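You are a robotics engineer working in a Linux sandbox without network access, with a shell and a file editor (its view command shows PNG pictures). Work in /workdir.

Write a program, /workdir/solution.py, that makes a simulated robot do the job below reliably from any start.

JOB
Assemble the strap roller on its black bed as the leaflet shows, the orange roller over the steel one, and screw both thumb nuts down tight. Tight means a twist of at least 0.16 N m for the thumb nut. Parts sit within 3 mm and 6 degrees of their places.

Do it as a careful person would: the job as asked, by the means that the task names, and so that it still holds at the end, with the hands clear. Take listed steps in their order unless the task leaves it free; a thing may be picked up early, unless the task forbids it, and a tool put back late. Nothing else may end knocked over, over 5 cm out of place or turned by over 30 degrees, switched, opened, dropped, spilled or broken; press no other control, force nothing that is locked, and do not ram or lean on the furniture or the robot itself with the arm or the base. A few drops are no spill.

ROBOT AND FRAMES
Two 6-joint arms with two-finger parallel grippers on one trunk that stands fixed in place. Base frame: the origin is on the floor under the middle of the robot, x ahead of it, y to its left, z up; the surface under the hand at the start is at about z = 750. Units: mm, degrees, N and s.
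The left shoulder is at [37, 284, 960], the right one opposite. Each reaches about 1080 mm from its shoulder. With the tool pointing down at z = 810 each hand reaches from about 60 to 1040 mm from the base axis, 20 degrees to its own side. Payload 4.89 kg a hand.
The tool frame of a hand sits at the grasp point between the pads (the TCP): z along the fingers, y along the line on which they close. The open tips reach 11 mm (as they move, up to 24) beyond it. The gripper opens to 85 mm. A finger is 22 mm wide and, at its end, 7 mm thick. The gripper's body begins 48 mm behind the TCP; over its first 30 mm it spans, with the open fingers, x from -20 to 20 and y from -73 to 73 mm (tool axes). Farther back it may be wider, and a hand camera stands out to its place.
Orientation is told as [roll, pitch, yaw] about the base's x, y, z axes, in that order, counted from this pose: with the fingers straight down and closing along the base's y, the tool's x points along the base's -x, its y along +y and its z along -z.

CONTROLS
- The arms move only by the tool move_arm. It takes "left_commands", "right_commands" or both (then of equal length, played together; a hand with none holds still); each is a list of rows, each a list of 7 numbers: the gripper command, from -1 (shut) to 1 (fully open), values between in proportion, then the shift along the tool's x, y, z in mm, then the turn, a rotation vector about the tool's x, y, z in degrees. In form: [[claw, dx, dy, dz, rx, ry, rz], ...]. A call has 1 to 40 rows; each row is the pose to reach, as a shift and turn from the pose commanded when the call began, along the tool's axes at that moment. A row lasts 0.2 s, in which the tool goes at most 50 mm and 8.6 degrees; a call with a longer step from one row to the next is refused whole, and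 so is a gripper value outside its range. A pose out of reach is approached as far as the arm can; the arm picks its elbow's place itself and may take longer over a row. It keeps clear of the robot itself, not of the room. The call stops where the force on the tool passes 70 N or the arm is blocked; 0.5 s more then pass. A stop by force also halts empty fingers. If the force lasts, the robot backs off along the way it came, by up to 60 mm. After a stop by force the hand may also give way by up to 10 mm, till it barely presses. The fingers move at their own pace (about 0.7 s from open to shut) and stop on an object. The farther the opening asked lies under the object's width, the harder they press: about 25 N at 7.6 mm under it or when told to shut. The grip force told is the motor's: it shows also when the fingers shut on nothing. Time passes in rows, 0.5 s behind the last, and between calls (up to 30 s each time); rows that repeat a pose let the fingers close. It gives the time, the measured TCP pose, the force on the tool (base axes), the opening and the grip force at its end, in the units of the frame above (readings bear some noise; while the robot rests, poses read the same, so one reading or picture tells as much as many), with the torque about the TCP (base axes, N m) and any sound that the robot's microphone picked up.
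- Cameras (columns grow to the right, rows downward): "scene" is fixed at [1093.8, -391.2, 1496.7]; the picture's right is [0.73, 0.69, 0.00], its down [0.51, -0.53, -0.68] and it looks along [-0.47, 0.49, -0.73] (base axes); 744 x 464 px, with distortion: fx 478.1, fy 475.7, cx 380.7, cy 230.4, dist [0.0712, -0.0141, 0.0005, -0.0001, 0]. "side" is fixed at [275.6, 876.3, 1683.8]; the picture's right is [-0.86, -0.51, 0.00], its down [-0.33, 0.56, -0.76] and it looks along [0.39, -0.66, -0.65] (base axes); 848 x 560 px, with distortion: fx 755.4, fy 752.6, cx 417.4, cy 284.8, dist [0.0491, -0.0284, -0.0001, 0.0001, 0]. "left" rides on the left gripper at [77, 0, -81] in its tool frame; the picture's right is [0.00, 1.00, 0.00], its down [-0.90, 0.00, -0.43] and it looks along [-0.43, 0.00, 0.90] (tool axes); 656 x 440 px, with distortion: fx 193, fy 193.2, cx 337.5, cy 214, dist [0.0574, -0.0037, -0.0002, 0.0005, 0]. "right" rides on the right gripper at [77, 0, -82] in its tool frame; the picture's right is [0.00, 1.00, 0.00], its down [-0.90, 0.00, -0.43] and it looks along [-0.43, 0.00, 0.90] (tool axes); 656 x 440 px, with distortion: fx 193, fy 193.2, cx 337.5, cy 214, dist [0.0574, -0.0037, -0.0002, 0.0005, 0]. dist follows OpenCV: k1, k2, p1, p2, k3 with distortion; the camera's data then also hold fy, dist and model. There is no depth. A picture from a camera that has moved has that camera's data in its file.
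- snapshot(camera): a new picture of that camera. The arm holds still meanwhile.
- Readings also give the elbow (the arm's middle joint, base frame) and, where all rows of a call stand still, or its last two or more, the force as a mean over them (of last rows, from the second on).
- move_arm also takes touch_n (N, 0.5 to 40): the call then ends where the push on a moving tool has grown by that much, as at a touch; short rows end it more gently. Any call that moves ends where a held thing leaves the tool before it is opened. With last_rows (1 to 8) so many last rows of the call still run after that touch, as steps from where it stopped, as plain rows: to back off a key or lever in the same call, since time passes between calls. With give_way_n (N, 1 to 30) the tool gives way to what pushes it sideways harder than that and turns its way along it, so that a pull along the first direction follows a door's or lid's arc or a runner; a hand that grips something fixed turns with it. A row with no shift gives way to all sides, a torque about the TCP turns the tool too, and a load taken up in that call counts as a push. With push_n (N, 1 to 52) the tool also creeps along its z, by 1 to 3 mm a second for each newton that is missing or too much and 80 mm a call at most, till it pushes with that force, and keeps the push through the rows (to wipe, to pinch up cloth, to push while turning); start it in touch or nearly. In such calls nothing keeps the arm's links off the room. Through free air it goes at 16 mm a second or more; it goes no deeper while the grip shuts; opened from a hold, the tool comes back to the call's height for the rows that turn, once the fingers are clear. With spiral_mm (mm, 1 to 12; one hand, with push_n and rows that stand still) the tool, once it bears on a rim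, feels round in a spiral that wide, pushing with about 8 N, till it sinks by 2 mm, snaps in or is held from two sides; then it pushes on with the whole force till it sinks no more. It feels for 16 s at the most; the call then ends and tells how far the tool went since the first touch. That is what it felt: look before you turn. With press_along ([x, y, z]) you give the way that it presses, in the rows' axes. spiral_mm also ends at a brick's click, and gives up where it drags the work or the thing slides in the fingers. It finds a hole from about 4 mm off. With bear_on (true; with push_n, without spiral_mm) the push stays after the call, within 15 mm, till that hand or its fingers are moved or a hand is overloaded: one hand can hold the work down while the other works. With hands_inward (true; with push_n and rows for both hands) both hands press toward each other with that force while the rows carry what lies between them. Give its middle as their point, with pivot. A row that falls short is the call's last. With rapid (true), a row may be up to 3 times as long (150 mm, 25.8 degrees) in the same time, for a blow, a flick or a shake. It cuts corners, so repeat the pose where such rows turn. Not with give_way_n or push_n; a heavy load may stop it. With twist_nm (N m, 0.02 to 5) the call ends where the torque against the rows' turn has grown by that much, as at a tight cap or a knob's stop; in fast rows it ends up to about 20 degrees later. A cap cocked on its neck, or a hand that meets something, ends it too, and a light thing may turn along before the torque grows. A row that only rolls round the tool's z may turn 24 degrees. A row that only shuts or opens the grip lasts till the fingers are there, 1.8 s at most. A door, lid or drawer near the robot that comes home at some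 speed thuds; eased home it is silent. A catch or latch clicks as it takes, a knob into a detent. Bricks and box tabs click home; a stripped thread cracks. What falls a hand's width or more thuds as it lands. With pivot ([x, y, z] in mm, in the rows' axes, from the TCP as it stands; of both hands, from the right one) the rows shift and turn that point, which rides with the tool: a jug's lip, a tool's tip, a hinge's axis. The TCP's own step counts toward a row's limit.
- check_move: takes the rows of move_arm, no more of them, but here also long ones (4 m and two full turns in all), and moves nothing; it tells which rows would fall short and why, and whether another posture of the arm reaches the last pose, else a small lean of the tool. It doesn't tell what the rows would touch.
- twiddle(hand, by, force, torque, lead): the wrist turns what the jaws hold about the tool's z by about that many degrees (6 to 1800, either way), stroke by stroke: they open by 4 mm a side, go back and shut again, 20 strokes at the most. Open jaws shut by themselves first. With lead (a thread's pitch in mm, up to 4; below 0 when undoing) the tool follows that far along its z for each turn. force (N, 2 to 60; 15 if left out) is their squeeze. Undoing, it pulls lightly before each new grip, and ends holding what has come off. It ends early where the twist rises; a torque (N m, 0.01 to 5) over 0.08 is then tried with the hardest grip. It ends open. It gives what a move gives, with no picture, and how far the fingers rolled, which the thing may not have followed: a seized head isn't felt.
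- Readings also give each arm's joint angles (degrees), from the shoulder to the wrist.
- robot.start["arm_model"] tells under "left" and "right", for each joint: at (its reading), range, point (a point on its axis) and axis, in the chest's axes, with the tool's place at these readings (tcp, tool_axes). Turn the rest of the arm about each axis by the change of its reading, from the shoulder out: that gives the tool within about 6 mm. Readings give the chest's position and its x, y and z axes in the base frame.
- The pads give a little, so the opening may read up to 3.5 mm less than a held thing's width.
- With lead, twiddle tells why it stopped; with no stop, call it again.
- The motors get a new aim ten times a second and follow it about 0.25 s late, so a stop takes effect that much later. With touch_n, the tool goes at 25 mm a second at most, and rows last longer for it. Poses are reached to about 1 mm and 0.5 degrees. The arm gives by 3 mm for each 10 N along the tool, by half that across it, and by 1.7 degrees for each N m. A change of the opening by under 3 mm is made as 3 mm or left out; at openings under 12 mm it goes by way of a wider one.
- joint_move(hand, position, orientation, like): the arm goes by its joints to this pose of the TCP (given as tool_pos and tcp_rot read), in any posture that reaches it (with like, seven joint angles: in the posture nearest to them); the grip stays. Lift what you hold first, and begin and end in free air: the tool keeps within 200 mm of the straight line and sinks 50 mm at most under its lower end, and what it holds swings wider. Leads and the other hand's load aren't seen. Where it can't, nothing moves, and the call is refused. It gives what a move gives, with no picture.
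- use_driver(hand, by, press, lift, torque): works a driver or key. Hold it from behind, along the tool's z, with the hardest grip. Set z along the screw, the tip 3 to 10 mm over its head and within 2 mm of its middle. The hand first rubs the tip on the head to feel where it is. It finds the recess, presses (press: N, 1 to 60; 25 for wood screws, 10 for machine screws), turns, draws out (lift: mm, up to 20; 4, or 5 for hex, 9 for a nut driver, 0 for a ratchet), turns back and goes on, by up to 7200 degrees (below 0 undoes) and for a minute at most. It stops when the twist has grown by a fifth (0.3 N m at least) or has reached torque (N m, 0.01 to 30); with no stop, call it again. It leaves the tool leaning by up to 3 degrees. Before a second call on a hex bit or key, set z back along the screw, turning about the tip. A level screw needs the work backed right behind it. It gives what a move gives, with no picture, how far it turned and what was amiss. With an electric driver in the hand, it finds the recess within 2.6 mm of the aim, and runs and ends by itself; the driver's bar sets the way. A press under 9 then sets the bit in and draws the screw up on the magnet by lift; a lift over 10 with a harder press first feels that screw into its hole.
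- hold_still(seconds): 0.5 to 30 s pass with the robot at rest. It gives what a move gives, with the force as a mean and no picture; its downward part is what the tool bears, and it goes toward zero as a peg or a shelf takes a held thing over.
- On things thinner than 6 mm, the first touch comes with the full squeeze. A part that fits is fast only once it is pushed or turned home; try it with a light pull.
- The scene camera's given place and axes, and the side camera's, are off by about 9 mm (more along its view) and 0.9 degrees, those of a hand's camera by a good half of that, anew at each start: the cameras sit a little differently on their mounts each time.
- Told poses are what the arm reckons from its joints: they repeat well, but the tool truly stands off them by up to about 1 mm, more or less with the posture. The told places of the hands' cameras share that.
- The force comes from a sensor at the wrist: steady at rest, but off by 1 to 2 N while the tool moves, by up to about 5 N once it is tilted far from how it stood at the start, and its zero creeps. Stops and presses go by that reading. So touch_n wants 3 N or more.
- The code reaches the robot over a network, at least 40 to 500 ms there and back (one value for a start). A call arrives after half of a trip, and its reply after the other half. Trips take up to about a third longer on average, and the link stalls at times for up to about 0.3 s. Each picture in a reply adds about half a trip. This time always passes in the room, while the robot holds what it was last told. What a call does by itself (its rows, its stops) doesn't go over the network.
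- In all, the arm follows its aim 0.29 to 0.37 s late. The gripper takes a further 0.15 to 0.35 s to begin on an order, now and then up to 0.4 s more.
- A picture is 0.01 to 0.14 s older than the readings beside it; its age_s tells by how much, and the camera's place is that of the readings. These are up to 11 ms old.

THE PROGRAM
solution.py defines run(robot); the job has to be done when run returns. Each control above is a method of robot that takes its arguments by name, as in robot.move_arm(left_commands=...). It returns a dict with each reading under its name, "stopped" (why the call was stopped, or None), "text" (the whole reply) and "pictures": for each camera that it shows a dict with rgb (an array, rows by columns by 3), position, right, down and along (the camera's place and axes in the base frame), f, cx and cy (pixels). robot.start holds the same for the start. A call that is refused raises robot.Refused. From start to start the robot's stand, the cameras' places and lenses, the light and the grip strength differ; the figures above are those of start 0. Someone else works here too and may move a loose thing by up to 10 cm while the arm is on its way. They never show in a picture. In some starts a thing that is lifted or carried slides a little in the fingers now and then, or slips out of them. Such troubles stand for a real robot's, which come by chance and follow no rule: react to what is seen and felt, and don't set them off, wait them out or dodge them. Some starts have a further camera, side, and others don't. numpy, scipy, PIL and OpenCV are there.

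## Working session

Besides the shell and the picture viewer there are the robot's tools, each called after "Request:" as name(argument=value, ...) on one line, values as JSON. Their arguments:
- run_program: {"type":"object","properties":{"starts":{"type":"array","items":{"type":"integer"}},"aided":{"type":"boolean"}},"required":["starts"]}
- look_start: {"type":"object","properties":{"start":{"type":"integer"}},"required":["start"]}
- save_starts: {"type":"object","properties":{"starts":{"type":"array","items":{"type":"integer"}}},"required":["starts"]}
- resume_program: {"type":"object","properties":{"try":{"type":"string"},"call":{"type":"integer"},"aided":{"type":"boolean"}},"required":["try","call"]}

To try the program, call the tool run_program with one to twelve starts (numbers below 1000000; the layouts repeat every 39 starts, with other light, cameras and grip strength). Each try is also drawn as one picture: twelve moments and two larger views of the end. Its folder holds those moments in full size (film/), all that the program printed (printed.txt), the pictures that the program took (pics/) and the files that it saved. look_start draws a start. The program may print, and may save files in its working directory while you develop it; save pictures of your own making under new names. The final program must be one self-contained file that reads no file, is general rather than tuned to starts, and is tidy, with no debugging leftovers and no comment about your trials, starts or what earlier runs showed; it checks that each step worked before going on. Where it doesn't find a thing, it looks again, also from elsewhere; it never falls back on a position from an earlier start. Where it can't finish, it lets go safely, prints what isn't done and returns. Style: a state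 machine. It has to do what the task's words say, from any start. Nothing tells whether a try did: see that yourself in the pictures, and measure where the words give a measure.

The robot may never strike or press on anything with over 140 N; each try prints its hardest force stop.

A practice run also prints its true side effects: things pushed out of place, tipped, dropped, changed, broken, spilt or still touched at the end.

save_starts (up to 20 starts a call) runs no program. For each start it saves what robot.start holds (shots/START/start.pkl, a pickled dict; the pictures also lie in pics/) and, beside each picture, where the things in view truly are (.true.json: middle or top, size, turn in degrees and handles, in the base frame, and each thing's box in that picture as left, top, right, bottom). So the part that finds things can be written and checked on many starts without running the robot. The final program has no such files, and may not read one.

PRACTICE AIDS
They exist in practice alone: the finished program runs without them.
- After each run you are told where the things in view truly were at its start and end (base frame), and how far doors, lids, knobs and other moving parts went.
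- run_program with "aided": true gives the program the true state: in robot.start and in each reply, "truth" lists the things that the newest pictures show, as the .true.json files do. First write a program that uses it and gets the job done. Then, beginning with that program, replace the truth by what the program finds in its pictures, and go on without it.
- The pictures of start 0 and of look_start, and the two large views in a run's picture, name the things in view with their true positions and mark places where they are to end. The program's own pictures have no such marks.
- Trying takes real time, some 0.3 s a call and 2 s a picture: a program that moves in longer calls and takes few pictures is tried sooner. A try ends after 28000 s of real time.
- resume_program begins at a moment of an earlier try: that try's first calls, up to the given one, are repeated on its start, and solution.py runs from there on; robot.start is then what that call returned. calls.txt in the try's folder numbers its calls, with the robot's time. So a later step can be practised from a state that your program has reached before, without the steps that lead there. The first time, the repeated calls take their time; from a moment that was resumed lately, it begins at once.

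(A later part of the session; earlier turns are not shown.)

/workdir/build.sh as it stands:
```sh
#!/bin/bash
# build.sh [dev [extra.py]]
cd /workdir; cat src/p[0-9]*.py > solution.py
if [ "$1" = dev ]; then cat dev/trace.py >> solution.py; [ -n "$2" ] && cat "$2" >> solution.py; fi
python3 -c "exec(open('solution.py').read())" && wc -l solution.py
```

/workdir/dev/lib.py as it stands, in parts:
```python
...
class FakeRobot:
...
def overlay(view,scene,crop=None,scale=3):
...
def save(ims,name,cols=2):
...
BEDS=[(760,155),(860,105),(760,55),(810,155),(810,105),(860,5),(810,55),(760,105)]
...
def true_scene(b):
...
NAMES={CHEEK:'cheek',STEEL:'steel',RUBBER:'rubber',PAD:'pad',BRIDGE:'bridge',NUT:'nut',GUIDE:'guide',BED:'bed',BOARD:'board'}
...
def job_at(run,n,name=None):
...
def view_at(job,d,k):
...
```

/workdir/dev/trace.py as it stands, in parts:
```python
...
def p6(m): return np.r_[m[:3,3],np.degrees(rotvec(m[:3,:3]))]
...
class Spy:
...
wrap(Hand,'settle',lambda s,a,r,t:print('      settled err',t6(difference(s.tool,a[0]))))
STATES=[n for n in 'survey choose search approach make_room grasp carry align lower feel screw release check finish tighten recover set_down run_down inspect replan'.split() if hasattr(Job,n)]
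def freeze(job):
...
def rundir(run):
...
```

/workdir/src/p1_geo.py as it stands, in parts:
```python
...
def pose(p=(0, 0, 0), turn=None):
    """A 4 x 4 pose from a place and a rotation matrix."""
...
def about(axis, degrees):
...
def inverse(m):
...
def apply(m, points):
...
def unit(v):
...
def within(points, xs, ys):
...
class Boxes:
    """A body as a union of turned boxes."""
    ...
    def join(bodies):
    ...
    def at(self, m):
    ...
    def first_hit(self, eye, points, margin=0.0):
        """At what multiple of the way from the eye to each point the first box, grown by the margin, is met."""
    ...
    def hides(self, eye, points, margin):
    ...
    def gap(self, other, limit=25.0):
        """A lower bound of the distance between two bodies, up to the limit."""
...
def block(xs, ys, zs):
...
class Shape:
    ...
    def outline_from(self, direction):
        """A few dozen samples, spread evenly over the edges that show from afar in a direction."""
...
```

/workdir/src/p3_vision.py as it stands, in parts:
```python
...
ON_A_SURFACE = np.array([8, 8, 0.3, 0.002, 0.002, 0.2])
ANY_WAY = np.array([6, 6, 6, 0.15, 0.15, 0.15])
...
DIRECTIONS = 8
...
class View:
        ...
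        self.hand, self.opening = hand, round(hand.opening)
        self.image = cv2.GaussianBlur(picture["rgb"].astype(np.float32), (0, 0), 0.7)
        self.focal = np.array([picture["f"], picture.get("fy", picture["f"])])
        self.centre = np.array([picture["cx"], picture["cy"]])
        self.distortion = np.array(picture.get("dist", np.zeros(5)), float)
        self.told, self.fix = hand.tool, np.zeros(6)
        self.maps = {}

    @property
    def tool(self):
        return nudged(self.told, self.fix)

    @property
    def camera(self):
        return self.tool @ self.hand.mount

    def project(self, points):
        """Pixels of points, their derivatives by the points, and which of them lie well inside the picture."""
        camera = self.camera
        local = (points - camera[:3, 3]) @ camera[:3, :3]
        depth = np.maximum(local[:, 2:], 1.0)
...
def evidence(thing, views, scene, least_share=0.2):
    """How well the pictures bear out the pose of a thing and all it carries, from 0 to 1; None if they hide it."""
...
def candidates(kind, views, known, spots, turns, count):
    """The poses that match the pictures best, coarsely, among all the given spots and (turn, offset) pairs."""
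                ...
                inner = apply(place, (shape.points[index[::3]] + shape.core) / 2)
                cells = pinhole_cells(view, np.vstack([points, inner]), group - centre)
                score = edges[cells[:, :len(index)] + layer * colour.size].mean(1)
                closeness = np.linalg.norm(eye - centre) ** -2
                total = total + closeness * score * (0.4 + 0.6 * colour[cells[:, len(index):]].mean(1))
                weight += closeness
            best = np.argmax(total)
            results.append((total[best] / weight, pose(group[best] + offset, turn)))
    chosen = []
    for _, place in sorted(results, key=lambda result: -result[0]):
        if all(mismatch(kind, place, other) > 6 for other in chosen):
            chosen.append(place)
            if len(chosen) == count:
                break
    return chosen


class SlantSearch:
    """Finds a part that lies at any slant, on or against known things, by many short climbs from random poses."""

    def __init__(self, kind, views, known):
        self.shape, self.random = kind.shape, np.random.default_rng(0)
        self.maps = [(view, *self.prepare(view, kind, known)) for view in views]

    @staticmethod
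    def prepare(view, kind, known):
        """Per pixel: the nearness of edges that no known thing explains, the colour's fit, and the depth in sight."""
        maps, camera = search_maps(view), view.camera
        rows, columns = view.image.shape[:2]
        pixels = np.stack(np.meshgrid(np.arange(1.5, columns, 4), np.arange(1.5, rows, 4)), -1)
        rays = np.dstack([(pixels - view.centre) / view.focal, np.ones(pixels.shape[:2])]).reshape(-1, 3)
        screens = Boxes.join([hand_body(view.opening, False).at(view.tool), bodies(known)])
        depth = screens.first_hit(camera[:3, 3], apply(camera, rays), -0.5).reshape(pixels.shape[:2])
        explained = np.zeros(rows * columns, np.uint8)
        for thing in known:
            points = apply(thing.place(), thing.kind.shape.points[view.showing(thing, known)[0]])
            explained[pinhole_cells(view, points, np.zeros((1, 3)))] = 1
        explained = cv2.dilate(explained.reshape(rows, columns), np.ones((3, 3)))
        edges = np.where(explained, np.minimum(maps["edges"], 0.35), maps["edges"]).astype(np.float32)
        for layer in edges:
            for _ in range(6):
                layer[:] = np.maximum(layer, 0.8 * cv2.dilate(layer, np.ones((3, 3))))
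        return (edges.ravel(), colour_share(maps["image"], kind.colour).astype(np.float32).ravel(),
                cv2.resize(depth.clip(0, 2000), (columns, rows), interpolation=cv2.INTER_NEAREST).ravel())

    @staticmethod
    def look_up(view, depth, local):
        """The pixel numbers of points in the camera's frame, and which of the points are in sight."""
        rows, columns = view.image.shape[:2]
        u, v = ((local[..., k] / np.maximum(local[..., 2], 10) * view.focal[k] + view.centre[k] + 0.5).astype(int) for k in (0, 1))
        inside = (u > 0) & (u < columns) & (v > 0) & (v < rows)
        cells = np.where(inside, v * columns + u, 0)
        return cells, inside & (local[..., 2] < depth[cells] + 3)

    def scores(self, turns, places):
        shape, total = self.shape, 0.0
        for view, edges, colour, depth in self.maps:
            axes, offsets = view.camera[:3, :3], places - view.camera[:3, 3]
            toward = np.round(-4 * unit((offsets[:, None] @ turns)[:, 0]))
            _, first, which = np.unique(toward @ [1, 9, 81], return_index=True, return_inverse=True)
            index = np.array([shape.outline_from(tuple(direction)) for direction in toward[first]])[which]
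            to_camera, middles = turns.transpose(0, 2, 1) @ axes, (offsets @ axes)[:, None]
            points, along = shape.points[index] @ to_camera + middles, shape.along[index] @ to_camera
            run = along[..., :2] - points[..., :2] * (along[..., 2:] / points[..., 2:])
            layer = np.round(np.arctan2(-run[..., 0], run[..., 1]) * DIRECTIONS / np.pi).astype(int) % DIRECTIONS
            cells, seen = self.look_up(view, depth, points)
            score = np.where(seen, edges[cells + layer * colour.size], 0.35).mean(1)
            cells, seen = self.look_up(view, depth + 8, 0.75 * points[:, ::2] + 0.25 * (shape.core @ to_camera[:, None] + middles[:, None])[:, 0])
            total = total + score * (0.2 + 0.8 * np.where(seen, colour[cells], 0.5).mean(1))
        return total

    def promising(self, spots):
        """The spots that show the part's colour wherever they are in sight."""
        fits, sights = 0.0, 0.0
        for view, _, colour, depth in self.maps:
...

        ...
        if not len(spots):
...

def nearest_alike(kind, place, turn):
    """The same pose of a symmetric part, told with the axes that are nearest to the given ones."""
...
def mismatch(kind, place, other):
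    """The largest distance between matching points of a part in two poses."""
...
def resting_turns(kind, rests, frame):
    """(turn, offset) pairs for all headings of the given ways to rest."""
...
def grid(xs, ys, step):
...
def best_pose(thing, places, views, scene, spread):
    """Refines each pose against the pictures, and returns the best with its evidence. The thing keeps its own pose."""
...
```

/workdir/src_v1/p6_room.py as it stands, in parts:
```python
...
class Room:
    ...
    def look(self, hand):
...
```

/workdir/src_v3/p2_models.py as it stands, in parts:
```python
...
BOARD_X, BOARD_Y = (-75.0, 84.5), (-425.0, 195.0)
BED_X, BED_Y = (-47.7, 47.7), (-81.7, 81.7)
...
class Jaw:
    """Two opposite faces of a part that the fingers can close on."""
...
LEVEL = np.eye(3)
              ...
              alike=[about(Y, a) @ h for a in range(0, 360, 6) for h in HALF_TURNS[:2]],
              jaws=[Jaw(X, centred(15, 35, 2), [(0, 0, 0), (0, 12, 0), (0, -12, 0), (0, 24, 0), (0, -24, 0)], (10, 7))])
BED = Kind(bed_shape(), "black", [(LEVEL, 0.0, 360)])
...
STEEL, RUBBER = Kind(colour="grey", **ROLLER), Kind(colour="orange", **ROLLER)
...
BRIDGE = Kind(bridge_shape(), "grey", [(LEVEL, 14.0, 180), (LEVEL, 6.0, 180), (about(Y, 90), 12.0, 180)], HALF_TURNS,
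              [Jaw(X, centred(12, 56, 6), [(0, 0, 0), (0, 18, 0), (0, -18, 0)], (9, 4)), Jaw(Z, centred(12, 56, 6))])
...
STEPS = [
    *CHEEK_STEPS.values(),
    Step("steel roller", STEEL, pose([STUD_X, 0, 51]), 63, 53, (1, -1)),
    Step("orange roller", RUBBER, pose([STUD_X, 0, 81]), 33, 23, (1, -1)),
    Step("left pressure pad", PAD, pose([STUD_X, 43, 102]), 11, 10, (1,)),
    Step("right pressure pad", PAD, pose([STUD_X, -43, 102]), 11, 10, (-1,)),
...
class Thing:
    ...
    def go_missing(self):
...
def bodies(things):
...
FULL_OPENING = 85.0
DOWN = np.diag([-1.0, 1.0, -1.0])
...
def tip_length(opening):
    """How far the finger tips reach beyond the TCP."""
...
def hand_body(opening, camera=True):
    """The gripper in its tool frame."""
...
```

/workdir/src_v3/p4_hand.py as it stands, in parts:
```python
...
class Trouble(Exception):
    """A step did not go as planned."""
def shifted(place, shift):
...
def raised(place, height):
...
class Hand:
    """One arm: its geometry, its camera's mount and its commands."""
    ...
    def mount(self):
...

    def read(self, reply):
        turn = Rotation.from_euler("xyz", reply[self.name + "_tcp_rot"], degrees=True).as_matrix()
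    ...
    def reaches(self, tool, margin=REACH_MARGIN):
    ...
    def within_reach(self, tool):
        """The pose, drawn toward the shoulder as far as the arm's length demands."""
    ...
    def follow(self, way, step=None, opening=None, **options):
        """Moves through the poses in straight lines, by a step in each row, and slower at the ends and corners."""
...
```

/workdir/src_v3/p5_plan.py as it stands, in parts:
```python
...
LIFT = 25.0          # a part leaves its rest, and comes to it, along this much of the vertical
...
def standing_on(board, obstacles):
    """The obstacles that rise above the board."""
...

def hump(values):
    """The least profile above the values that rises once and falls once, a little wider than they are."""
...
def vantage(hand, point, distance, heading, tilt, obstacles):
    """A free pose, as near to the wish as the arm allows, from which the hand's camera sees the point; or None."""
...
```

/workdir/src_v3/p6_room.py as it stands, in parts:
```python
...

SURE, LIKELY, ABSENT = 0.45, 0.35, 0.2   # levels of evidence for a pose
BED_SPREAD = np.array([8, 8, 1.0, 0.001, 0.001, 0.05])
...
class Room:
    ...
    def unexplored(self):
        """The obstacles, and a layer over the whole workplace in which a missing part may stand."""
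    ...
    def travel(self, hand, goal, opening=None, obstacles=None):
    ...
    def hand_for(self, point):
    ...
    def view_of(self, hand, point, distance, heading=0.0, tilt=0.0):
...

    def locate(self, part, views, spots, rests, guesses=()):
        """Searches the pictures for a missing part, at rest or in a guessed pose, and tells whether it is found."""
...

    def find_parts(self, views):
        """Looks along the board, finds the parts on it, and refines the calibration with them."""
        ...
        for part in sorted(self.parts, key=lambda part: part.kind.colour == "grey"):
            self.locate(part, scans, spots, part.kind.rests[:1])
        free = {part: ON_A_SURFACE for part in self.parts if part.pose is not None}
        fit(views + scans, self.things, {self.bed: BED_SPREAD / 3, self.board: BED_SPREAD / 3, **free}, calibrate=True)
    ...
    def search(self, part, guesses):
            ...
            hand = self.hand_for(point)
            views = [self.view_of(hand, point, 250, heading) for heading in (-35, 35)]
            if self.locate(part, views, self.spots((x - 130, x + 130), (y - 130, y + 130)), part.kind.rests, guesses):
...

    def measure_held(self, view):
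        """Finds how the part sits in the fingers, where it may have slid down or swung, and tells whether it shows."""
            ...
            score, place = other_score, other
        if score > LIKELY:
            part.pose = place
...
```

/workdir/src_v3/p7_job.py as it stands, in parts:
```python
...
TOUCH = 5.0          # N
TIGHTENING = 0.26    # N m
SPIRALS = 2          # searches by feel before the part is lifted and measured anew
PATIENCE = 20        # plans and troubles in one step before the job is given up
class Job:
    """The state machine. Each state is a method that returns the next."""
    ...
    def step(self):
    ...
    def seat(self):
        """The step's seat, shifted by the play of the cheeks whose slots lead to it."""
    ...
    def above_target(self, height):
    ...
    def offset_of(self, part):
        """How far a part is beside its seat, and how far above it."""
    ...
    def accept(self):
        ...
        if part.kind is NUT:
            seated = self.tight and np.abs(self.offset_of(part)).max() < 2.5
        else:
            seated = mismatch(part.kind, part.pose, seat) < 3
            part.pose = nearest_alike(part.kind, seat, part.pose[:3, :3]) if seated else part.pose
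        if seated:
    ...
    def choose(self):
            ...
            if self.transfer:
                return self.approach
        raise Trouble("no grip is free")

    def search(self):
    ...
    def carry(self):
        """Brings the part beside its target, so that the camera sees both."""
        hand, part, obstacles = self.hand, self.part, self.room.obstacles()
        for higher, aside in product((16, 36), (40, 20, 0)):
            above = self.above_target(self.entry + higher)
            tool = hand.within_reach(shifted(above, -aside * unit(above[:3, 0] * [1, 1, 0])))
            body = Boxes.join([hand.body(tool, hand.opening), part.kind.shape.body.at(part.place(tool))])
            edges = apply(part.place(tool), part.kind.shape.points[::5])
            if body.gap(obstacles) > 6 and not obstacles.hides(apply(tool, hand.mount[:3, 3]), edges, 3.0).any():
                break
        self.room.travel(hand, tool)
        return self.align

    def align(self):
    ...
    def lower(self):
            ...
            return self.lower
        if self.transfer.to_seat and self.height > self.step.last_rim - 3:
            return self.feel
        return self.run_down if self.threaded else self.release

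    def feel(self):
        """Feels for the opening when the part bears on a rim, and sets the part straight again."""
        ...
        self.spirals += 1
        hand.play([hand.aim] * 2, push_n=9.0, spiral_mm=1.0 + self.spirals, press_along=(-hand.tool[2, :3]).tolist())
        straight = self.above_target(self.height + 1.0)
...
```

View /workdir/v/a.png

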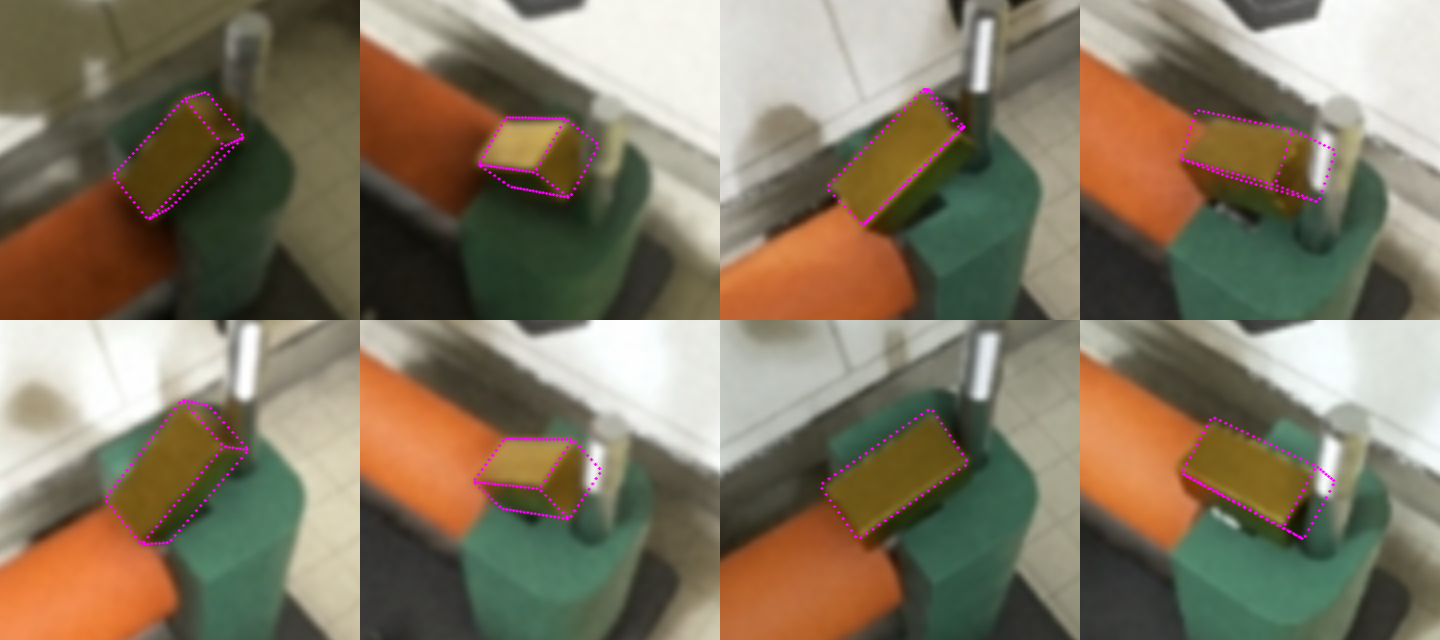

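```bash
cd /workdir && python3 - <<'E'
import re
def sub(f,a,b):
    s=open(f).read(); assert s.count(a)==1,(f,a,s.count(a)); open(f,'w').write(s.replace(a,b))
def between(f,a,b,new):
    s=open(f).read(); i=s.index(a); j=s.index(b,i); open(f,'w').write(s[:i]+new+s[j:])
V='src/p3_vision.py'
between(V,'''    chosen = []
    for _, place in sorted(results''','''class SlantSearch''','''    return distinct(kind, [place for _, place in sorted(results, key=lambda result: -result[0])], count, 6.0)


def distinct(kind, places, count, apart):
    """The first few of the poses that differ from those before them."""
    chosen = []
    for place in places:
        if len(chosen) < count and all(mismatch(kind, place, other) > apart for other in chosen):
            chosen.append(place)
    return chosen


''')
between(V,'''    @staticmethod
    def look_up''','''def nearest_alike(kind''','''    @staticmethod
    def look_up(view, depth, local):
        """The pixel numbers of points in the camera's frame, and which of the points are in sight."""
        rows, columns = view.image.shape[:2]
        scale = 1 / np.maximum(local[..., 2], 10)
        u, v = ((local[..., k] * scale * float(view.focal[k]) + float(view.centre[k] + 0.5)).astype(np.int32) for k in (0, 1))
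        inside = (u > 0) & (u < columns) & (v > 0) & (v < rows)
        cells = (v * columns + u) * inside
        return cells, inside & (local[..., 2] < depth.take(cells) + 4)

    def scores(self, turns, places):
        """How well the pictures show the part's edges and colour in each of the poses."""
        shape, total = self.shape, 0.0
        for view, edges, colour, depth in self.maps:
            axes, offsets = view.camera[:3, :3], places - view.camera[:3, 3]
            toward = np.round(-4 * unit((offsets[:, None] @ turns)[:, 0]))
            _, first, which = np.unique(toward @ [1, 9, 81], return_index=True, return_inverse=True)
            index = np.array([shape.outline_from(tuple(direction)) for direction in toward[first]])
            inner = 0.75 * shape.points[index[:, ::2]] + 0.25 * shape.core
            to_camera, middles = np.float32(turns.transpose(0, 2, 1) @ axes), np.float32(offsets @ axes)[:, None]
            points, along, inner = (np.float32(table)[which] @ to_camera for table in (shape.points[index], shape.along[index], inner))
            points += middles
            du, dv = (along[..., k] * points[..., 2] - points[..., k] * along[..., 2] for k in (0, 1))
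            layer = np.round(np.arctan2(-du, dv) * (DIRECTIONS / np.pi)).astype(np.int32) % DIRECTIONS
            cells, seen = self.look_up(view, depth, points)
            score = np.where(seen, edges.take(cells + layer * colour.size), 0.35).mean(1)
            cells, seen = self.look_up(view, depth, inner + middles)
            total = total + score * (0.2 + 0.8 * np.where(seen, colour.take(cells), 0.5).mean(1))
        return total

    def promising(self, spots):
        """The spots that show the part's colour where they are in sight."""
        fits, sights = 0.0, 0.0
        for view, _, colour, depth in self.maps:
            cells, seen = self.look_up(view, depth, apply(inverse(view.camera), spots))
            near = cv2.dilate(cv2.blur(colour.reshape(view.image.shape[:2]), (3, 3)), np.ones((3, 3))).ravel()
            fits, sights = fits + near[cells] * seen, sights + seen
        return spots[(sights > 1) & (fits > 0.5 * sights)]

    def climb(self, spots):
        """The best poses that are reached from among the spots; the best comes first."""
        spots, turns, places = self.promising(spots), [], []
        for _ in range(min(40, 2 * len(spots))):
            turns.append(Rotation.random(4000, self.random).as_matrix())
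            places.append(self.random.choice(spots, 4000))
        if not turns:
            return []
        scores, turns, places = map(np.concatenate, (list(map(self.scores, turns, places)), turns, places))
        arms = np.array([np.linalg.norm(np.cross(self.shape.points, axis), axis=1).max() for axis in LEVEL])
        for climbers, stride in ((1000, 6.0), (500, 4.0), (250, 3.0), (100, 2.0)):
            kept = np.argsort(-scores)[:climbers]
            turns, places, scores = turns[kept], places[kept], scores[kept]
            parents = np.arange(4000) % climbers
            for _ in range(12):
                steps = self.random.normal(size=(4000, 6)) * self.random.uniform(0.3, stride, (4000, 1))
                tried = turns[parents] @ Rotation.from_rotvec(steps[:, 3:] / arms).as_matrix(), places[parents] + steps[:, :3]
                reached = self.scores(*tried)
                best = reached.reshape(-1, climbers).argmax(0) * climbers + np.arange(climbers)
                best = best[reached[best] > scores]
                for old, new in zip((turns, places, scores), (*tried, reached)):
                    old[parents[best]] = new[best]
        return [pose(places[k], turns[k]) for k in np.argsort(-scores)]


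''')
R='src/p6_room.py'
between(R,'''    def locate(self''','''    def find_parts''','''    def at_rest(self, part, views, spots, rests):
        """The best pose, with its evidence, in which a missing part may rest flat on one of the spots."""
        known = [t for t in self.things if t.pose is not None and t.holder is None and t is not self.board]
        places = candidates(part.kind, views, known, spots, resting_turns(part.kind, rests, self.board.pose), 6)
        places = [place for place in places if part.kind.shape.body.at(place).gap(bodies(known), 1.0) > -4]
        return best_pose(part, places, views, self.things, ON_A_SURFACE)

    def at_a_slant(self, part, views, xs, ys):
        """The same at any slant and height in a range of the board's frame, where it touches something."""
        known = [t for t in self.things if t.pose is not None and t.holder is None]
        spots = np.concatenate([grid(xs, ys, 4) + height * Z for height in range(-20, 180, 4)])
        places = SlantSearch(part.kind, views, known).climb(apply(self.board.pose, spots))
        places = [place for place in places if -5 < part.kind.shape.body.at(place).gap(bodies(known)) < 6]
        return best_pose(part, distinct(part.kind, places, 10, 4.0), views, self.things, ANY_WAY / 3)

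    def locate(self, part, views, point, reach, guesses):
        """The best pose of a missing part around a point, with its evidence. Plain poses are preferred."""
        xs, ys = ((middle - reach, middle + reach) for middle in apply(inverse(self.board.pose), point)[:2])
        plain = max(self.at_rest(part, views, self.spots(xs, ys), part.kind.rests),
                    best_pose(part, guesses, views, self.things, ANY_WAY / 3), key=lambda result: result[0])
        slanting = self.at_a_slant(part, views, xs, ys) if plain[0] < CLEAR else plain
        return slanting if slanting[0] > plain[0] + 0.05 else plain

''')
sub(R,'''            self.locate(part, scans, spots, part.kind.rests[:1])
''','''            score, place = self.at_rest(part, scans, spots, part.kind.rests[:1])
            part.pose = place if score > SURE else None
''')
sub(R,'SURE, LIKELY, ABSENT = 0.45, 0.35, 0.2 ','CLEAR, SURE, LIKELY, ABSENT = 0.62, 0.45, 0.35, 0.2 ')
between(R,'''            views = [self.view_of(hand, point, 250, heading)''','''    def measure_held''','''            views = [self.view_of(hand, point, 250, heading) for heading in (-45, 45)]
            score, place = self.locate(part, views, point, 130, guesses)
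            if LIKELY < score < CLEAR:
                score, place = self.look_closer(part, place, views, guesses)
            if score > SURE:
                part.pose = place
                return True
        return False

    def look_closer(self, part, place, views, guesses):
        """Looks from near by and from several sides at a doubtful pose of a missing part, and locates it anew."""
        point, hand = place[:3, 3], self.hand_for(place[:3, 3])
        obstacles = Boxes.join([self.unexplored(), part.kind.shape.body.at(place)])
        for heading, tilt in ((100, 10), (0, 20), (-100, 10)):
            goal = vantage(hand, point, 170, heading, tilt, obstacles)
            if goal is not None:
                self.travel(hand, goal, FULL_OPENING, obstacles)
                views = [*views, hand.look()]
        return self.locate(part, views, point, 25, [place, *guesses])

''')
M='src/p2_models.py'
sub(M,'''(0, 24, 0), (0, -24, 0)], (10, 7))])''','''(0, 24, 0), (0, -24, 0)], (10, 7)),
                    Jaw(Y, block((-8, 8), (-35, 35), (8, 15)), [(0, 0, 15)], (6.5,))])''')
J='src/p7_job.py'
between(J,'''        hand, part, obstacles = self.hand, self.part, self.room.obstacles()
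        for higher''','''        self.room.travel(hand, tool)
        return self.align''','''        hand, part, obstacles = self.hand, self.part, self.room.obstacles()
        body = Boxes.join([hand_body(round(hand.opening)), part.kind.shape.body.at(part.pose)])
        for higher, aside in product((16, 36, 56), (40, 20, 0)):
            above = self.above_target(self.entry + higher)
            tool = hand.within_reach(shifted(above, -aside * unit(above[:3, 0] * [1, 1, 0])))
            way = [shifted(above, share * (tool - above)[:3, 3]) for share in np.linspace(1, 0, 6)]
            gaps = [body.at(station).gap(obstacles) for station in way]
            edges = apply(part.place(tool), part.kind.shape.points[::5])
            if gaps[0] > 6 and min(gaps) > min(5, gaps[-1] - 1) and not obstacles.hides(apply(tool, hand.mount[:3, 3]), edges, 3.0).any():
                break
''')
sub(J,'''            seated = self.tight and np.abs(self.offset_of(part)).max() < 2.5
        else:
            seated = mismatch(part.kind, part.pose, seat) < 3
''','''            seated = self.tight and np.hypot(*self.offset_of(part)) < SEATED
        else:
            seated = mismatch(part.kind, part.pose, seat) < SEATED
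''')
sub(J,'''SPIRALS = 2 ''','''SEATED = 4.5         # a part that hangs on a rim or a pin lies twice as far off its seat, or more
SPIRALS = 2 ''')
sub(J,'''        if self.transfer.to_seat and self.height > self.step.last_rim - 3:
            return self.feel
''','''        if self.transfer.to_seat and self.height > self.step.last_rim - 3:
            return self.feel
        if self.transfer.to_seat and self.height < -2.2:
            raise Trouble("the part has swung in the fingers")
''')
sub(J,'''                return self.approach
        raise Trouble("no grip is free")''','''                return self.approach
        self.part.go_missing()
        raise Trouble("no grip is free")''')
E
cat > dev/t17.py <<'E'
exec(open('dev/lib.py').read())
import re
def first_search(run,which=0):
    L=open(rundir(run)+'/log.txt').read()
    m=list(re.finditer(r'== search \[(.*?)\] #(\d+).*\n((?:(?!==).*\n)*)',L))[which]
    ks=[int(k) for k in re.findall(r'pic (\d+)',m.group(3))]
    d,job=job_at(run,int(m.group(2)),'search'); return d,job,ks
ims=[]
for run in sys.argv[1:]:
    d,job,ks=first_search(run); views=[view_at(job,d,k) for k in ks[:2]]; rm=job.room; part=job.part
    t=time.time(); sc,part.pose=rm.locate(part,views,part.last_seen[:3,3],130,[]); print(time.time()-t)
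    for v in views:
        u=v.project(part.place()[:3,3][None])[0][0].astype(int); ims.append(overlay(v,[part],(u[0]-45,u[1]-40,u[0]+45,u[1]+40),4))
save(ims,'a',4)
E
python3 dev/t17.py 19_3 19_4 19_6 19_8
```

```text
      best pad of 6 ev=0.18 [882.17 178.66 780.88  89.95  -2.36  -2.38] 
      best pad of 0 none
      best pad of 10 ev=0.60 [ 822.36  110.21  883.02 -137.37   -9.22   -8.51] 
3.169645309448242
      best pad of 6 ev=0.21 [880.48 111.63 781.35 -71.16  68.06  71.08] 
      best pad of 0 none
      best pad of 10 ev=0.61 [ 824.94   60.67  884.42 -107.95   70.11   31.11] 
2.8975467681884766
      best pad of 6 ev=0.49 [881.73  14.49 779.81  89.91  -0.25  -0.35] 
      best pad of 0 none
      best pad of 10 ev=0.60 [822.35  10.69 882.33  -7.07 162.3   67.7 ] 
2.5703318119049072
      best pad of 6 ev=0.21 [832.61 163.17 778.9   89.95   0.04  -0.07] 
      best pad of 0 none
      best pad of 10 ev=0.72 [774.25 111.57 877.4   51.09 -73.31  86.38] 
2.631431818008423
```

```bash
cd /workdir && cat > dev/ed.py <<'E'
def sub(f,a,b):
    f=path(f); s=open(f).read(); assert s.count(a)==1,(f,a,s.count(a)); open(f,'w').write(s.replace(a,b))
def between(f,a,b,new):
    f=path(f); s=open(f).read(); assert s.count(a)==1,(f,a,s.count(a)); i=s.index(a); j=s.index(b,i); open(f,'w').write(s[:i]+new+s[j:])
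def path(f):
    import glob; return glob.glob(f'/workdir/src/p{f}_*.py')[0] if isinstance(f,int) else f
E
python3 - <<'E'
exec(open('dev/ed.py').read())
sub(6,'CLEAR, SURE, LIKELY, ABSENT = 0.62, 0.45, 0.35, 0.2 ','SURE, LIKELY, ABSENT = 0.45, 0.35, 0.2 ')
sub(6,"self.at_a_slant(part, views, xs, ys) if plain[0] < CLEAR else plain","self.at_a_slant(part, views, xs, ys)")
sub(6,"if LIKELY < score < CLEAR:","if score > LIKELY:")
sub(6,"25, [place, *guesses])","25, guesses)")
sub(6,"at a doubtful pose of a missing part, and locates it anew","at where a missing part seems to be, and locates it anew")
E
cat > dev/x2.py <<'E'


# ---- injected drops
import zlib
INJECT=dict(rng=None,armed=set(),job=None)
_play=Hand.play
def play(self,tools,opening=None,**o):
    job=INJECT['job']
    if self.held and job and len(job.todo) in INJECT['armed'] and 'push_n' not in o and 'twist_nm' not in o and opening is None:
        hit=np.nonzero(INJECT['rng'].random(len(tools))<1/22)[0]
        if len(hit):
            INJECT['armed'].discard(len(job.todo))
            _play(self,tools[:hit[0]+1],None,**o)
            held,self.held=self.held,None; w=self.opening
            print('  INJECT drop',NAMES[held.kind],p6(held.place()))
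            _play(self,[self.aim]*2,w+7); self.held=held
            held.go_missing(); _play(self,[self.aim]*2,None); raise Trouble('the part has left the fingers')
    return _play(self,tools,opening,**o)
Hand.play=play
def run(robot):
    import sys; sys.stdout=open('log.txt','w',buffering=1)
    rng=INJECT['rng']=np.random.default_rng(zlib.crc32(robot.start['pictures']['left']['rgb'].tobytes()))
    first=rng.integers(0,8); n=len(STEPS)
    INJECT['armed']={n-k for k in range(n) if k>=first or rng.random()<0.15}; print('armed',sorted(INJECT['armed']))
    try: INJECT['job']=Job(Spy(robot)); INJECT['job'].run()
    except Exception: print(traceback.format_exc()[-1500:])
E
cat > dev/t18.py <<'E'
# planner success for random rest poses
exec(open('dev/lib.py').read())
plan_transfer=_plan
rng=np.random.default_rng(int(sys.argv[1]))
start=pickle.load(open('shots/0/start.pkl','rb')); hands=[Hand(FakeRobot(start),n) for n in('left','right')]
order=[0,1,2,3,4,5,6,7,8,None,9]
for si in (0,1,2,3,5,6,8,10):
    step=STEPS[si]; fails=[]; T=0; N=int(sys.argv[2])
    for n in range(N):
        li=rng.integers(8); sc=true_scene(BEDS[li]); B=sc[0].pose; parts=sc[2:]
        for k in range(si):
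            if order[k] is not None: parts[order[k]].pose=B@STEPS[k].seat
        part=parts[order[si]]; others=bodies([t for t in sc if t is not part]); a=apply(inverse(B),part.pose[:3,3]); b=step.seat[:3,3]
        while True:
            p=a+(b-a)*rng.random()+rng.normal(size=3)*35
            z=0 if within(p[None],BOARD_X,BOARD_Y)[0] else -24
            if within(p[None],BED_X,BED_Y)[0]: z=25
            turn,h,_=step.kind.rests[rng.integers(len(step.kind.rests))]
            if step.kind in(STEEL,RUBBER): h=15
            if step.kind is BRIDGE and h==14: h=6
            hd=rng.uniform(0,360) if rng.random()<.5 else rng.normal()*15
            part.pose=B@pose([p[0],p[1],z+h],about(Z,hd)@turn)
            if step.kind.shape.body.at(raised(part.pose,1)).gap(others)>0: break
        t=time.time(); r=plan_transfer(part,step,B@step.seat,hands,B,others); T+=time.time()-t
        if not r: fails.append((int(li),p6(inverse(B)@part.pose).round().astype(int).tolist()))
    print(step.name,len(fails),'of',N,f'{T/N:.1f}s',fails,flush=True)
E
(timeout 550 python3 dev/t18.py 1 12 > /tmp/a.txt &) ; timeout 550 python3 dev/t18.py 2 12; sleep 10; cat /tmp/a.txt
```

```text
left cheek 0 of 12 2.9s []
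right cheek 0 of 12 7.6s []
steel roller 0 of 12 5.5s []
orange roller 0 of 12 6.8s []
right pressure pad 1 of 12 4.3s [(5, [29, 12, 30, 90, 0, 0])]
bridge bar 9 of 12 0.2s [(1, [-45, -23, 37, 122, 11, -122]), (3, [-16, -142, 12, 50, 80, -50]), (0, [-139, -193, -12, 9, 90, -9]), (5, [20, -171, 12, -3, 90, 3]), (2, [-5, -178, 12, 70, 69, -70]), (7, [27, -169, 12, 4, 90, -4]), (0, [32, -176, 12, 0, 90, 0]), (0, [-54, -97, 12, -21, 88, 21]), (5, [-25, -74, 37, 6, 90, -6])]
right thumb nut 0 of 12 9.1s []
strap guide 0 of 12 4.1s []
left cheek 0 of 12 3.5s []
right cheek 0 of 12 5.1s []
steel roller 0 of 12 5.2s []
orange roller 0 of 12 8.7s []
right pressure pad 1 of 12 3.7s [(1, [-39, -91, 14, 0, 0, 31])]
bridge bar 6 of 12 0.8s [(3, [-34, -113, 12, 73, 67, -73]), (6, [-31, -192, 12, -22, 88, 22]), (7, [-71, -114, 12, 70, 69, -70]), (0, [-23, -223, 12, 76, 64, -76]), (0, [-9, -107, 12, 63, 73, -63]), (4, [-55, 65, 12, 0, 90, 0])]
right thumb nut 1 of 12 9.1s [(4, [102, -323, -10, 90, 3, 3])]
strap guide 0 of 12 2.3s []
```

```bash
cd /workdir && python3 - <<'E'
exec(open('dev/ed.py').read())
sub(5,'''def hump(values):''','''def plan_drag(part, hands, board, obstacles):
    """A hand, a pose of its shut fingers on top of a part, and a level shift that gains the part room. None if no way."""
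    place, above = part.place(), standing_on(board, obstacles)
    body, eye = part.kind.shape.body.at(place), raised(place, 200.0)[:3, 3]
    top = eye - body.first_hit(eye, [eye - Z])[0] * Z

    def merit(shift):
        gaps = [body.at(pose(share * shift + 3 * Z)).gap(above) for share in (0.2, 0.6, 1.0)]
        return sum(gaps) + 3 * min(gaps) - 0.2 * abs(shift @ place[:3, 1]) - 0.05 * shift[0]

    for shift in sorted((35 * about(Z, angle) @ X for angle in range(0, 360, 30)), key=merit, reverse=True)[:3]:
        for lean, side, heading, hand in product(range(0, 45, 10), range(0, 360, 45), (0, 45, -45, 90, -90, 135, -135), hands):
            turn = about(about(Z, side) @ X, lean) @ about(Z, heading) @ DOWN
            tool = pose(top - tip_length(0) * turn[:, 2], turn)
            way = [shifted(tool, share * shift + height * Z) for share, height in product((0, 0.5, 1), (3, LIFT))]
            if hand.reaches(np.array(way)).all() and all(hand.body(station, 0).gap(obstacles) > 2 for station in way):
                return hand, tool, shift
    return None


def hump(values):''')
sub(7,'''        self.part.go_missing()
        raise Trouble("no grip is free")
''','''        return self.drag

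    def drag(self):
        """Draws a part that offers no useful grip into the open, with the shut fingers on its top."""
        room, part = self.room, self.part
        plan, obstacles = plan_drag(part, room.hands, room.board.pose, room.obstacles(part)), room.obstacles()
        part.go_missing()
        if plan is None:
            raise Trouble("the fingers cannot get at the part")
        hand, tool, shift = plan
        room.travel(hand, raised(tool, LIFT), 0.0, obstacles)
        if hand.follow([raised(tool, -6)], 2.5, touch_n=TOUCH):
            hand.follow([shifted(hand.aim, shift)], 3.0, push_n=7.0, press_along=hand.downward)
        hand.follow([hand.within_reach(raised(hand.aim, 50))], 12.0)
        return self.choose
''')
sub(7,"press_along=(-hand.tool[2, :3]).tolist())","press_along=hand.downward)")
sub(4,'''    def read(self, reply):''','''    @property
    def downward(self):
        return (-self.aim[2, :3]).tolist()

    def read(self, reply):''')
sub('dev/trace.py',"inspect replan'","inspect replan drag'")
E
./build.sh dev dev/x2.py
```

```text
2073 solution.py
```

Request:
run_program(starts=[11,12,13,14,15,16,17,19], aided=true)

```text
start 11: the program ran to its end; ended at 1374 s after 594 calls; force stops 0; side effects: none; picture: runs/020_start11/film.png
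truly, at the start (base frame, mm): slotted cheek middle [855.0, 305.0, 811.0], turned 90.0 degrees; brass pressure pad middle [773.0, 305.0, 788.0], turned -90.0 degrees; slotted cheek middle [855.0, 23.0, 811.0], turned 0.0 degrees; brass pressure pad middle [773.0, 28.0, 788.0], turned -90.0 degrees; steel roller middle [867.0, -80.0, 793.0], turned -166.0 degrees; rubber roller middle [807.0, -80.0, 793.0], turned -166.0 degrees; bridge bar middle [755.0, -90.0, 788.0], turned -90.0 degrees; strap guide middle [780.0, -225.0, 797.0], turned 0.0 degrees; thumb nut middle [867.0, -175.0, 782.0], turned -90.0 degrees; thumb nut middle [867.0, -235.0, 782.0], turned -90.0 degrees; roller bed middle [810.0, 155.0, 846.0], turned -90.0 degrees; narrow cloth offcut middle [915.0, 371.0, 751.0], its own corners [[845.0, 425.0, 751.0], [899.0, 322.0, 752.0], [982.0, 351.0, 750.0], [984.0, 405.0, 762.0]], 100% lying open; leaflet middle [987.0, 80.0, 932.0], turned -90.0 degrees; cream project board middle [908.0, 40.0, 774.0], turned -90.0 degrees
truly, at the end (base frame, mm): slotted cheek middle [822.0, 209.0, 836.0], turned 90.0 degrees; brass pressure pad middle [823.0, 199.0, 876.0], turned 90.0 degrees; slotted cheek middle [822.0, 101.0, 836.0], turned -91.0 degrees; brass pressure pad middle [822.0, 114.0, 876.0], turned -91.0 degrees; steel roller middle [822.0, 154.0, 825.0], turned 180.0 degrees; rubber roller middle [822.0, 156.0, 855.0], turned 172.0 degrees; bridge bar middle [822.0, 154.0, 896.0], turned -90.0 degrees; strap guide middle [780.0, 155.0, 823.0], turned -89.0 degrees; thumb nut middle [822.0, 216.0, 911.0], turned -62.0 degrees; thumb nut middle [822.0, 94.0, 911.0], turned -105.0 degrees

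start 12: the program ran to its end; ended at 1341 s after 544 calls; force stops 0; side effects: none; picture: runs/020_start12/film.png
truly, at the start (base frame, mm): slotted cheek middle [855.0, 255.0, 811.0], turned 90.0 degrees; brass pressure pad middle [773.0, 255.0, 788.0], turned -90.0 degrees; slotted cheek middle [855.0, -27.0, 811.0], turned 0.0 degrees; brass pressure pad middle [773.0, -22.0, 788.0], turned -90.0 degrees; steel roller middle [867.0, -130.0, 793.0], turned -166.0 degrees; rubber roller middle [807.0, -130.0, 793.0], turned -166.0 degrees; bridge bar middle [755.0, -140.0, 788.0], turned -90.0 degrees; strap guide middle [780.0, -275.0, 797.0], turned 0.0 degrees; thumb nut middle [867.0, -225.0, 782.0], turned -90.0 degrees; thumb nut middle [867.0, -285.0, 782.0], turned -90.0 degrees; roller bed middle [810.0, 105.0, 846.0], turned -90.0 degrees; cream project board middle [907.0, -10.0, 774.0], turned -90.0 degrees
truly, at the end (base frame, mm): slotted cheek middle [822.0, 158.0, 836.0], turned 90.0 degrees; brass pressure pad middle [822.0, 148.0, 876.0], turned -90.0 degrees; slotted cheek middle [822.0, 51.0, 836.0], turned -90.0 degrees; brass pressure pad middle [822.0, 62.0, 876.0], turned -90.0 degrees; steel roller middle [822.0, 104.0, 825.0], turned 180.0 degrees; rubber roller middle [821.0, 105.0, 855.0], turned 7.0 degrees; bridge bar middle [780.0, -72.0, 786.0], turned -86.0 degrees; strap guide middle [780.0, -275.0, 798.0], turned 0.0 degrees; thumb nut middle [867.0, -225.0, 782.0], turned -90.0 degrees; thumb nut middle [867.0, -285.0, 782.0], turned -90.0 degrees

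start 13: the program ran to its end; ended at 1274 s after 510 calls; force stops 0; side effects: none; picture: runs/020_start13/film.png
truly, at the start (base frame, mm): slotted cheek middle [905.0, 155.0, 811.0], turned 90.0 degrees; brass pressure pad middle [823.0, 155.0, 788.0], turned -90.0 degrees; slotted cheek middle [905.0, -127.0, 811.0], turned 0.0 degrees; brass pressure pad middle [823.0, -122.0, 788.0], turned -90.0 degrees; steel roller middle [917.0, -230.0, 793.0], turned -166.0 degrees; rubber roller middle [857.0, -230.0, 793.0], turned -166.0 degrees; bridge bar middle [805.0, -240.0, 788.0], turned -90.0 degrees; strap guide middle [830.0, -375.0, 797.0], turned 0.0 degrees; thumb nut middle [917.0, -325.0, 782.0], turned -90.0 degrees; thumb nut middle [917.0, -385.0, 782.0], turned -90.0 degrees
truly, at the end (base frame, mm): slotted cheek middle [872.0, 58.0, 836.0], turned 90.0 degrees; brass pressure pad middle [872.0, 48.0, 876.0], turned -90.0 degrees; slotted cheek middle [871.0, -49.0, 836.0], turned -91.0 degrees; brass pressure pad middle [871.0, -38.0, 876.0], turned -90.0 degrees; steel roller middle [872.0, 5.0, 825.0], turned 179.0 degrees; rubber roller middle [871.0, 4.0, 855.0], turned 0.0 degrees; bridge bar middle [872.0, 4.0, 896.0], turned -90.0 degrees; strap guide middle [830.0, 5.0, 823.0], turned 89.0 degrees; thumb nut middle [873.0, 66.0, 911.0], turned -104.0 degrees; thumb nut middle [872.0, -56.0, 911.0], turned -38.0 degrees

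start 14: the program ran to its end; ended at 1131 s after 473 calls; force stops 0; side effects: none; picture: runs/020_start14/film.png
truly, at the start (base frame, mm): slotted cheek middle [855.0, 205.0, 811.0], turned 90.0 degrees; brass pressure pad middle [773.0, 205.0, 788.0], turned -90.0 degrees; slotted cheek middle [855.0, -77.0, 811.0], turned 0.0 degrees; brass pressure pad middle [773.0, -72.0, 788.0], turned -90.0 degrees; steel roller middle [867.0, -180.0, 793.0], turned -166.0 degrees; rubber roller middle [807.0, -180.0, 793.0], turned -166.0 degrees; bridge bar middle [755.0, -190.0, 788.0], turned -90.0 degrees; strap guide middle [780.0, -325.0, 797.0], turned 0.0 degrees; thumb nut middle [867.0, -275.0, 782.0], turned -90.0 degrees; thumb nut middle [867.0, -335.0, 782.0], turned -90.0 degrees; roller bed middle [810.0, 55.0, 846.0], turned -90.0 degrees; cream project board middle [907.0, -60.0, 774.0], turned -90.0 degrees; narrow cloth offcut middle [915.0, 271.0, 751.0], its own corners [[845.0, 325.0, 751.0], [899.0, 222.0, 752.0], [982.0, 251.0, 750.0], [984.0, 305.0, 762.0]], 100% lying open; leaflet middle [987.0, -20.0, 932.0], turned -90.0 degrees
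truly, at the end (base frame, mm): slotted cheek middle [822.0, 109.0, 836.0], turned 90.0 degrees; brass pressure pad middle [822.0, 98.0, 876.0], turned -90.0 degrees; slotted cheek middle [822.0, 1.0, 836.0], turned -90.0 degrees; brass pressure pad middle [823.0, 14.0, 876.0], turned -90.0 degrees; steel roller middle [822.0, 55.0, 825.0], turned 180.0 degrees; rubber roller middle [823.0, 55.0, 855.0], turned 170.0 degrees; bridge bar middle [823.0, 54.0, 896.0], turned -90.0 degrees; strap guide middle [780.0, 55.0, 823.0], turned -90.0 degrees; thumb nut middle [822.0, 116.0, 911.0], turned -153.0 degrees; thumb nut middle [822.0, -6.0, 911.0], turned -35.0 degrees

start 15: the program ran to its end; ended at 1638 s after 682 calls; force stops 0; side effects: none; picture: runs/020_start15/film.png
truly, at the start (base frame, mm): slotted cheek middle [805.0, 255.0, 811.0], turned 90.0 degrees; brass pressure pad middle [723.0, 255.0, 788.0], turned -90.0 degrees; slotted cheek middle [805.0, -27.0, 811.0], turned 0.0 degrees; brass pressure pad middle [723.0, -22.0, 788.0], turned -90.0 degrees; steel roller middle [817.0, -130.0, 793.0], turned -166.0 degrees; rubber roller middle [757.0, -130.0, 793.0], turned -166.0 degrees; bridge bar middle [705.0, -140.0, 788.0], turned -90.0 degrees; strap guide middle [730.0, -275.0, 797.0], turned 0.0 degrees; thumb nut middle [817.0, -225.0, 782.0], turned -90.0 degrees; thumb nut middle [817.0, -285.0, 782.0], turned -90.0 degrees; roller bed middle [760.0, 105.0, 846.0], turned -90.0 degrees; cream project board middle [857.0, -10.0, 774.0], turned -90.0 degrees
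truly, at the end (base frame, mm): slotted cheek middle [772.0, 159.0, 836.0], turned 90.0 degrees; brass pressure pad middle [772.0, 148.0, 876.0], turned -90.0 degrees; slotted cheek middle [771.0, 51.0, 836.0], turned -90.0 degrees; brass pressure pad middle [771.0, 62.0, 876.0], turned -90.0 degrees; steel roller middle [772.0, 105.0, 825.0], turned 96.0 degrees; rubber roller middle [771.0, 106.0, 855.0], turned 0.0 degrees; bridge bar middle [771.0, 104.0, 896.0], turned -90.0 degrees; strap guide middle [730.0, 105.0, 823.0], turned -91.0 degrees; thumb nut middle [772.0, 166.0, 911.0], turned -66.0 degrees; thumb nut middle [772.0, 44.0, 911.0], turned -51.0 degrees

start 16: the program ran to its end; ended at 1038 s after 458 calls; force stops 0; side effects: none; picture: runs/020_start16/film.png
truly, at the start (base frame, mm): slotted cheek middle [805.0, 305.0, 811.0], turned 90.0 degrees; brass pressure pad middle [723.0, 305.0, 788.0], turned -90.0 degrees; slotted cheek middle [805.0, 23.0, 811.0], turned 0.0 degrees; brass pressure pad middle [723.0, 28.0, 788.0], turned -90.0 degrees; steel roller middle [817.0, -80.0, 793.0], turned -166.0 degrees; rubber roller middle [757.0, -80.0, 793.0], turned -166.0 degrees; bridge bar middle [705.0, -90.0, 788.0], turned -90.0 degrees; strap guide middle [730.0, -225.0, 797.0], turned 0.0 degrees; thumb nut middle [817.0, -175.0, 782.0], turned -90.0 degrees; thumb nut middle [817.0, -235.0, 782.0], turned -90.0 degrees; roller bed middle [760.0, 155.0, 846.0], turned -90.0 degrees; cream project board middle [858.0, 40.0, 774.0], turned -90.0 degrees; leaflet middle [937.0, 80.0, 932.0], turned -90.0 degrees
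truly, at the end (base frame, mm): slotted cheek middle [772.0, 209.0, 836.0], turned 90.0 degrees; brass pressure pad middle [772.0, 191.0, 875.0], turned -91.0 degrees; slotted cheek middle [772.0, 101.0, 836.0], turned -90.0 degrees; brass pressure pad middle [723.0, 28.0, 788.0], turned -90.0 degrees; steel roller middle [772.0, 154.0, 825.0], turned -1.0 degrees; rubber roller middle [772.0, 154.0, 855.0], turned 12.0 degrees; bridge bar middle [705.0, -90.0, 788.0], turned -90.0 degrees; strap guide middle [730.0, -225.0, 798.0], turned 0.0 degrees; thumb nut middle [817.0, -175.0, 782.0], turned -90.0 degrees; thumb nut middle [817.0, -235.0, 782.0], turned -90.0 degrees

start 17: the program ran to its end; ended at 1521 s after 620 calls; force stops 0; side effects: none; picture: runs/020_start17/film.png
truly, at the start (base frame, mm): slotted cheek middle [905.0, 255.0, 811.0], turned 90.0 degrees; brass pressure pad middle [823.0, 255.0, 788.0], turned -90.0 degrees; slotted cheek middle [905.0, -27.0, 811.0], turned 0.0 degrees; brass pressure pad middle [823.0, -22.0, 788.0], turned -90.0 degrees; steel roller middle [917.0, -130.0, 793.0], turned -166.0 degrees; rubber roller middle [857.0, -130.0, 793.0], turned -166.0 degrees; bridge bar middle [805.0, -140.0, 788.0], turned -90.0 degrees; strap guide middle [830.0, -275.0, 797.0], turned 0.0 degrees; thumb nut middle [917.0, -225.0, 782.0], turned -90.0 degrees; thumb nut middle [917.0, -285.0, 782.0], turned -90.0 degrees; roller bed middle [860.0, 105.0, 846.0], turned -90.0 degrees; narrow cloth offcut middle [965.0, 321.0, 751.0], its own corners [[895.0, 375.0, 751.0], [949.0, 272.0, 752.0], [1032.0, 301.0, 750.0], [1034.0, 355.0, 762.0]], 100% lying open; cream project board middle [957.0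, -10.0, 774.0], turned -90.0 degrees
truly, at the end (base frame, mm): slotted cheek middle [873.0, 159.0, 836.0], turned 90.0 degrees; brass pressure pad middle [873.0, 147.0, 876.0], turned -90.0 degrees; slotted cheek middle [871.0, 52.0, 836.0], turned -91.0 degrees; brass pressure pad middle [871.0, 62.0, 876.0], turned 89.0 degrees; steel roller middle [873.0, 105.0, 825.0], turned 33.0 degrees; rubber roller middle [872.0, 106.0, 855.0], turned 179.0 degrees; bridge bar middle [872.0, 105.0, 896.0], turned -91.0 degrees; strap guide middle [831.0, 106.0, 823.0], turned -91.0 degrees; thumb nut middle [873.0, 166.0, 911.0], turned -69.0 degrees; thumb nut middle [872.0, 44.0, 911.0], turned -144.0 degrees

start 19: the program ran to its end; ended at 1450 s after 604 calls; force stops 0; side effects: none; picture: runs/020_start19/film.png
truly, at the start (base frame, mm): slotted cheek middle [855.0, 305.0, 811.0], turned 90.0 degrees; brass pressure pad middle [773.0, 305.0, 788.0], turned -90.0 degrees; slotted cheek middle [855.0, 23.0, 811.0], turned 0.0 degrees; brass pressure pad middle [773.0, 28.0, 788.0], turned -90.0 degrees; steel roller middle [867.0, -80.0, 793.0], turned -166.0 degrees; rubber roller middle [807.0, -80.0, 793.0], turned -166.0 degrees; bridge bar middle [755.0, -90.0, 788.0], turned -90.0 degrees; strap guide middle [780.0, -225.0, 797.0], turned 0.0 degrees; thumb nut middle [867.0, -175.0, 782.0], turned -90.0 degrees; thumb nut middle [867.0, -235.0, 782.0], turned -90.0 degrees; roller bed middle [810.0, 155.0, 846.0], turned -90.0 degrees; narrow cloth offcut middle [915.0, 371.0, 751.0], its own corners [[845.0, 425.0, 751.0], [899.0, 322.0, 752.0], [982.0, 351.0, 750.0], [984.0, 405.0, 762.0]], 100% lying open; curl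 of ravelled yarn middle [953.0, 396.0, 755.0], its own corners [[954.0, 409.0, 753.0], [940.0, 396.0, 751.0], [949.0, 386.0, 755.0], [971.0, 394.0, 760.0]], 100% lying open; cream project board middle [908.0, 40.0, 774.0], turned -90.0 degrees; frayed cloth sliver middle [960.0, 418.0, 756.0], its own corners [[947.0, 431.0, 751.0], [966.0, 399.0, 761.0], [968.0, 405.0, 761.0], [956.0, 429.0, 754.0]], 100% lying open
truly, at the end (base frame, mm): slotted cheek middle [824.0, 209.0, 836.0], turned 88.0 degrees; brass pressure pad middle [824.0, 198.0, 876.0], turned -91.0 degrees; slotted cheek middle [822.0, 101.0, 836.0], turned -91.0 degrees; brass pressure pad middle [823.0, 112.0, 876.0], turned -91.0 degrees; steel roller middle [823.0, 155.0, 825.0], turned 180.0 degrees; rubber roller middle [823.0, 155.0, 855.0], turned 0.0 degrees; bridge bar middle [824.0, 154.0, 896.0], turned -90.0 degrees; strap guide middle [781.0, 155.0, 823.0], turned -90.0 degrees; thumb nut middle [824.0, 216.0, 911.0], turned 136.0 degrees; thumb nut middle [823.0, 94.0, 911.0], turned -113.0 degrees
```

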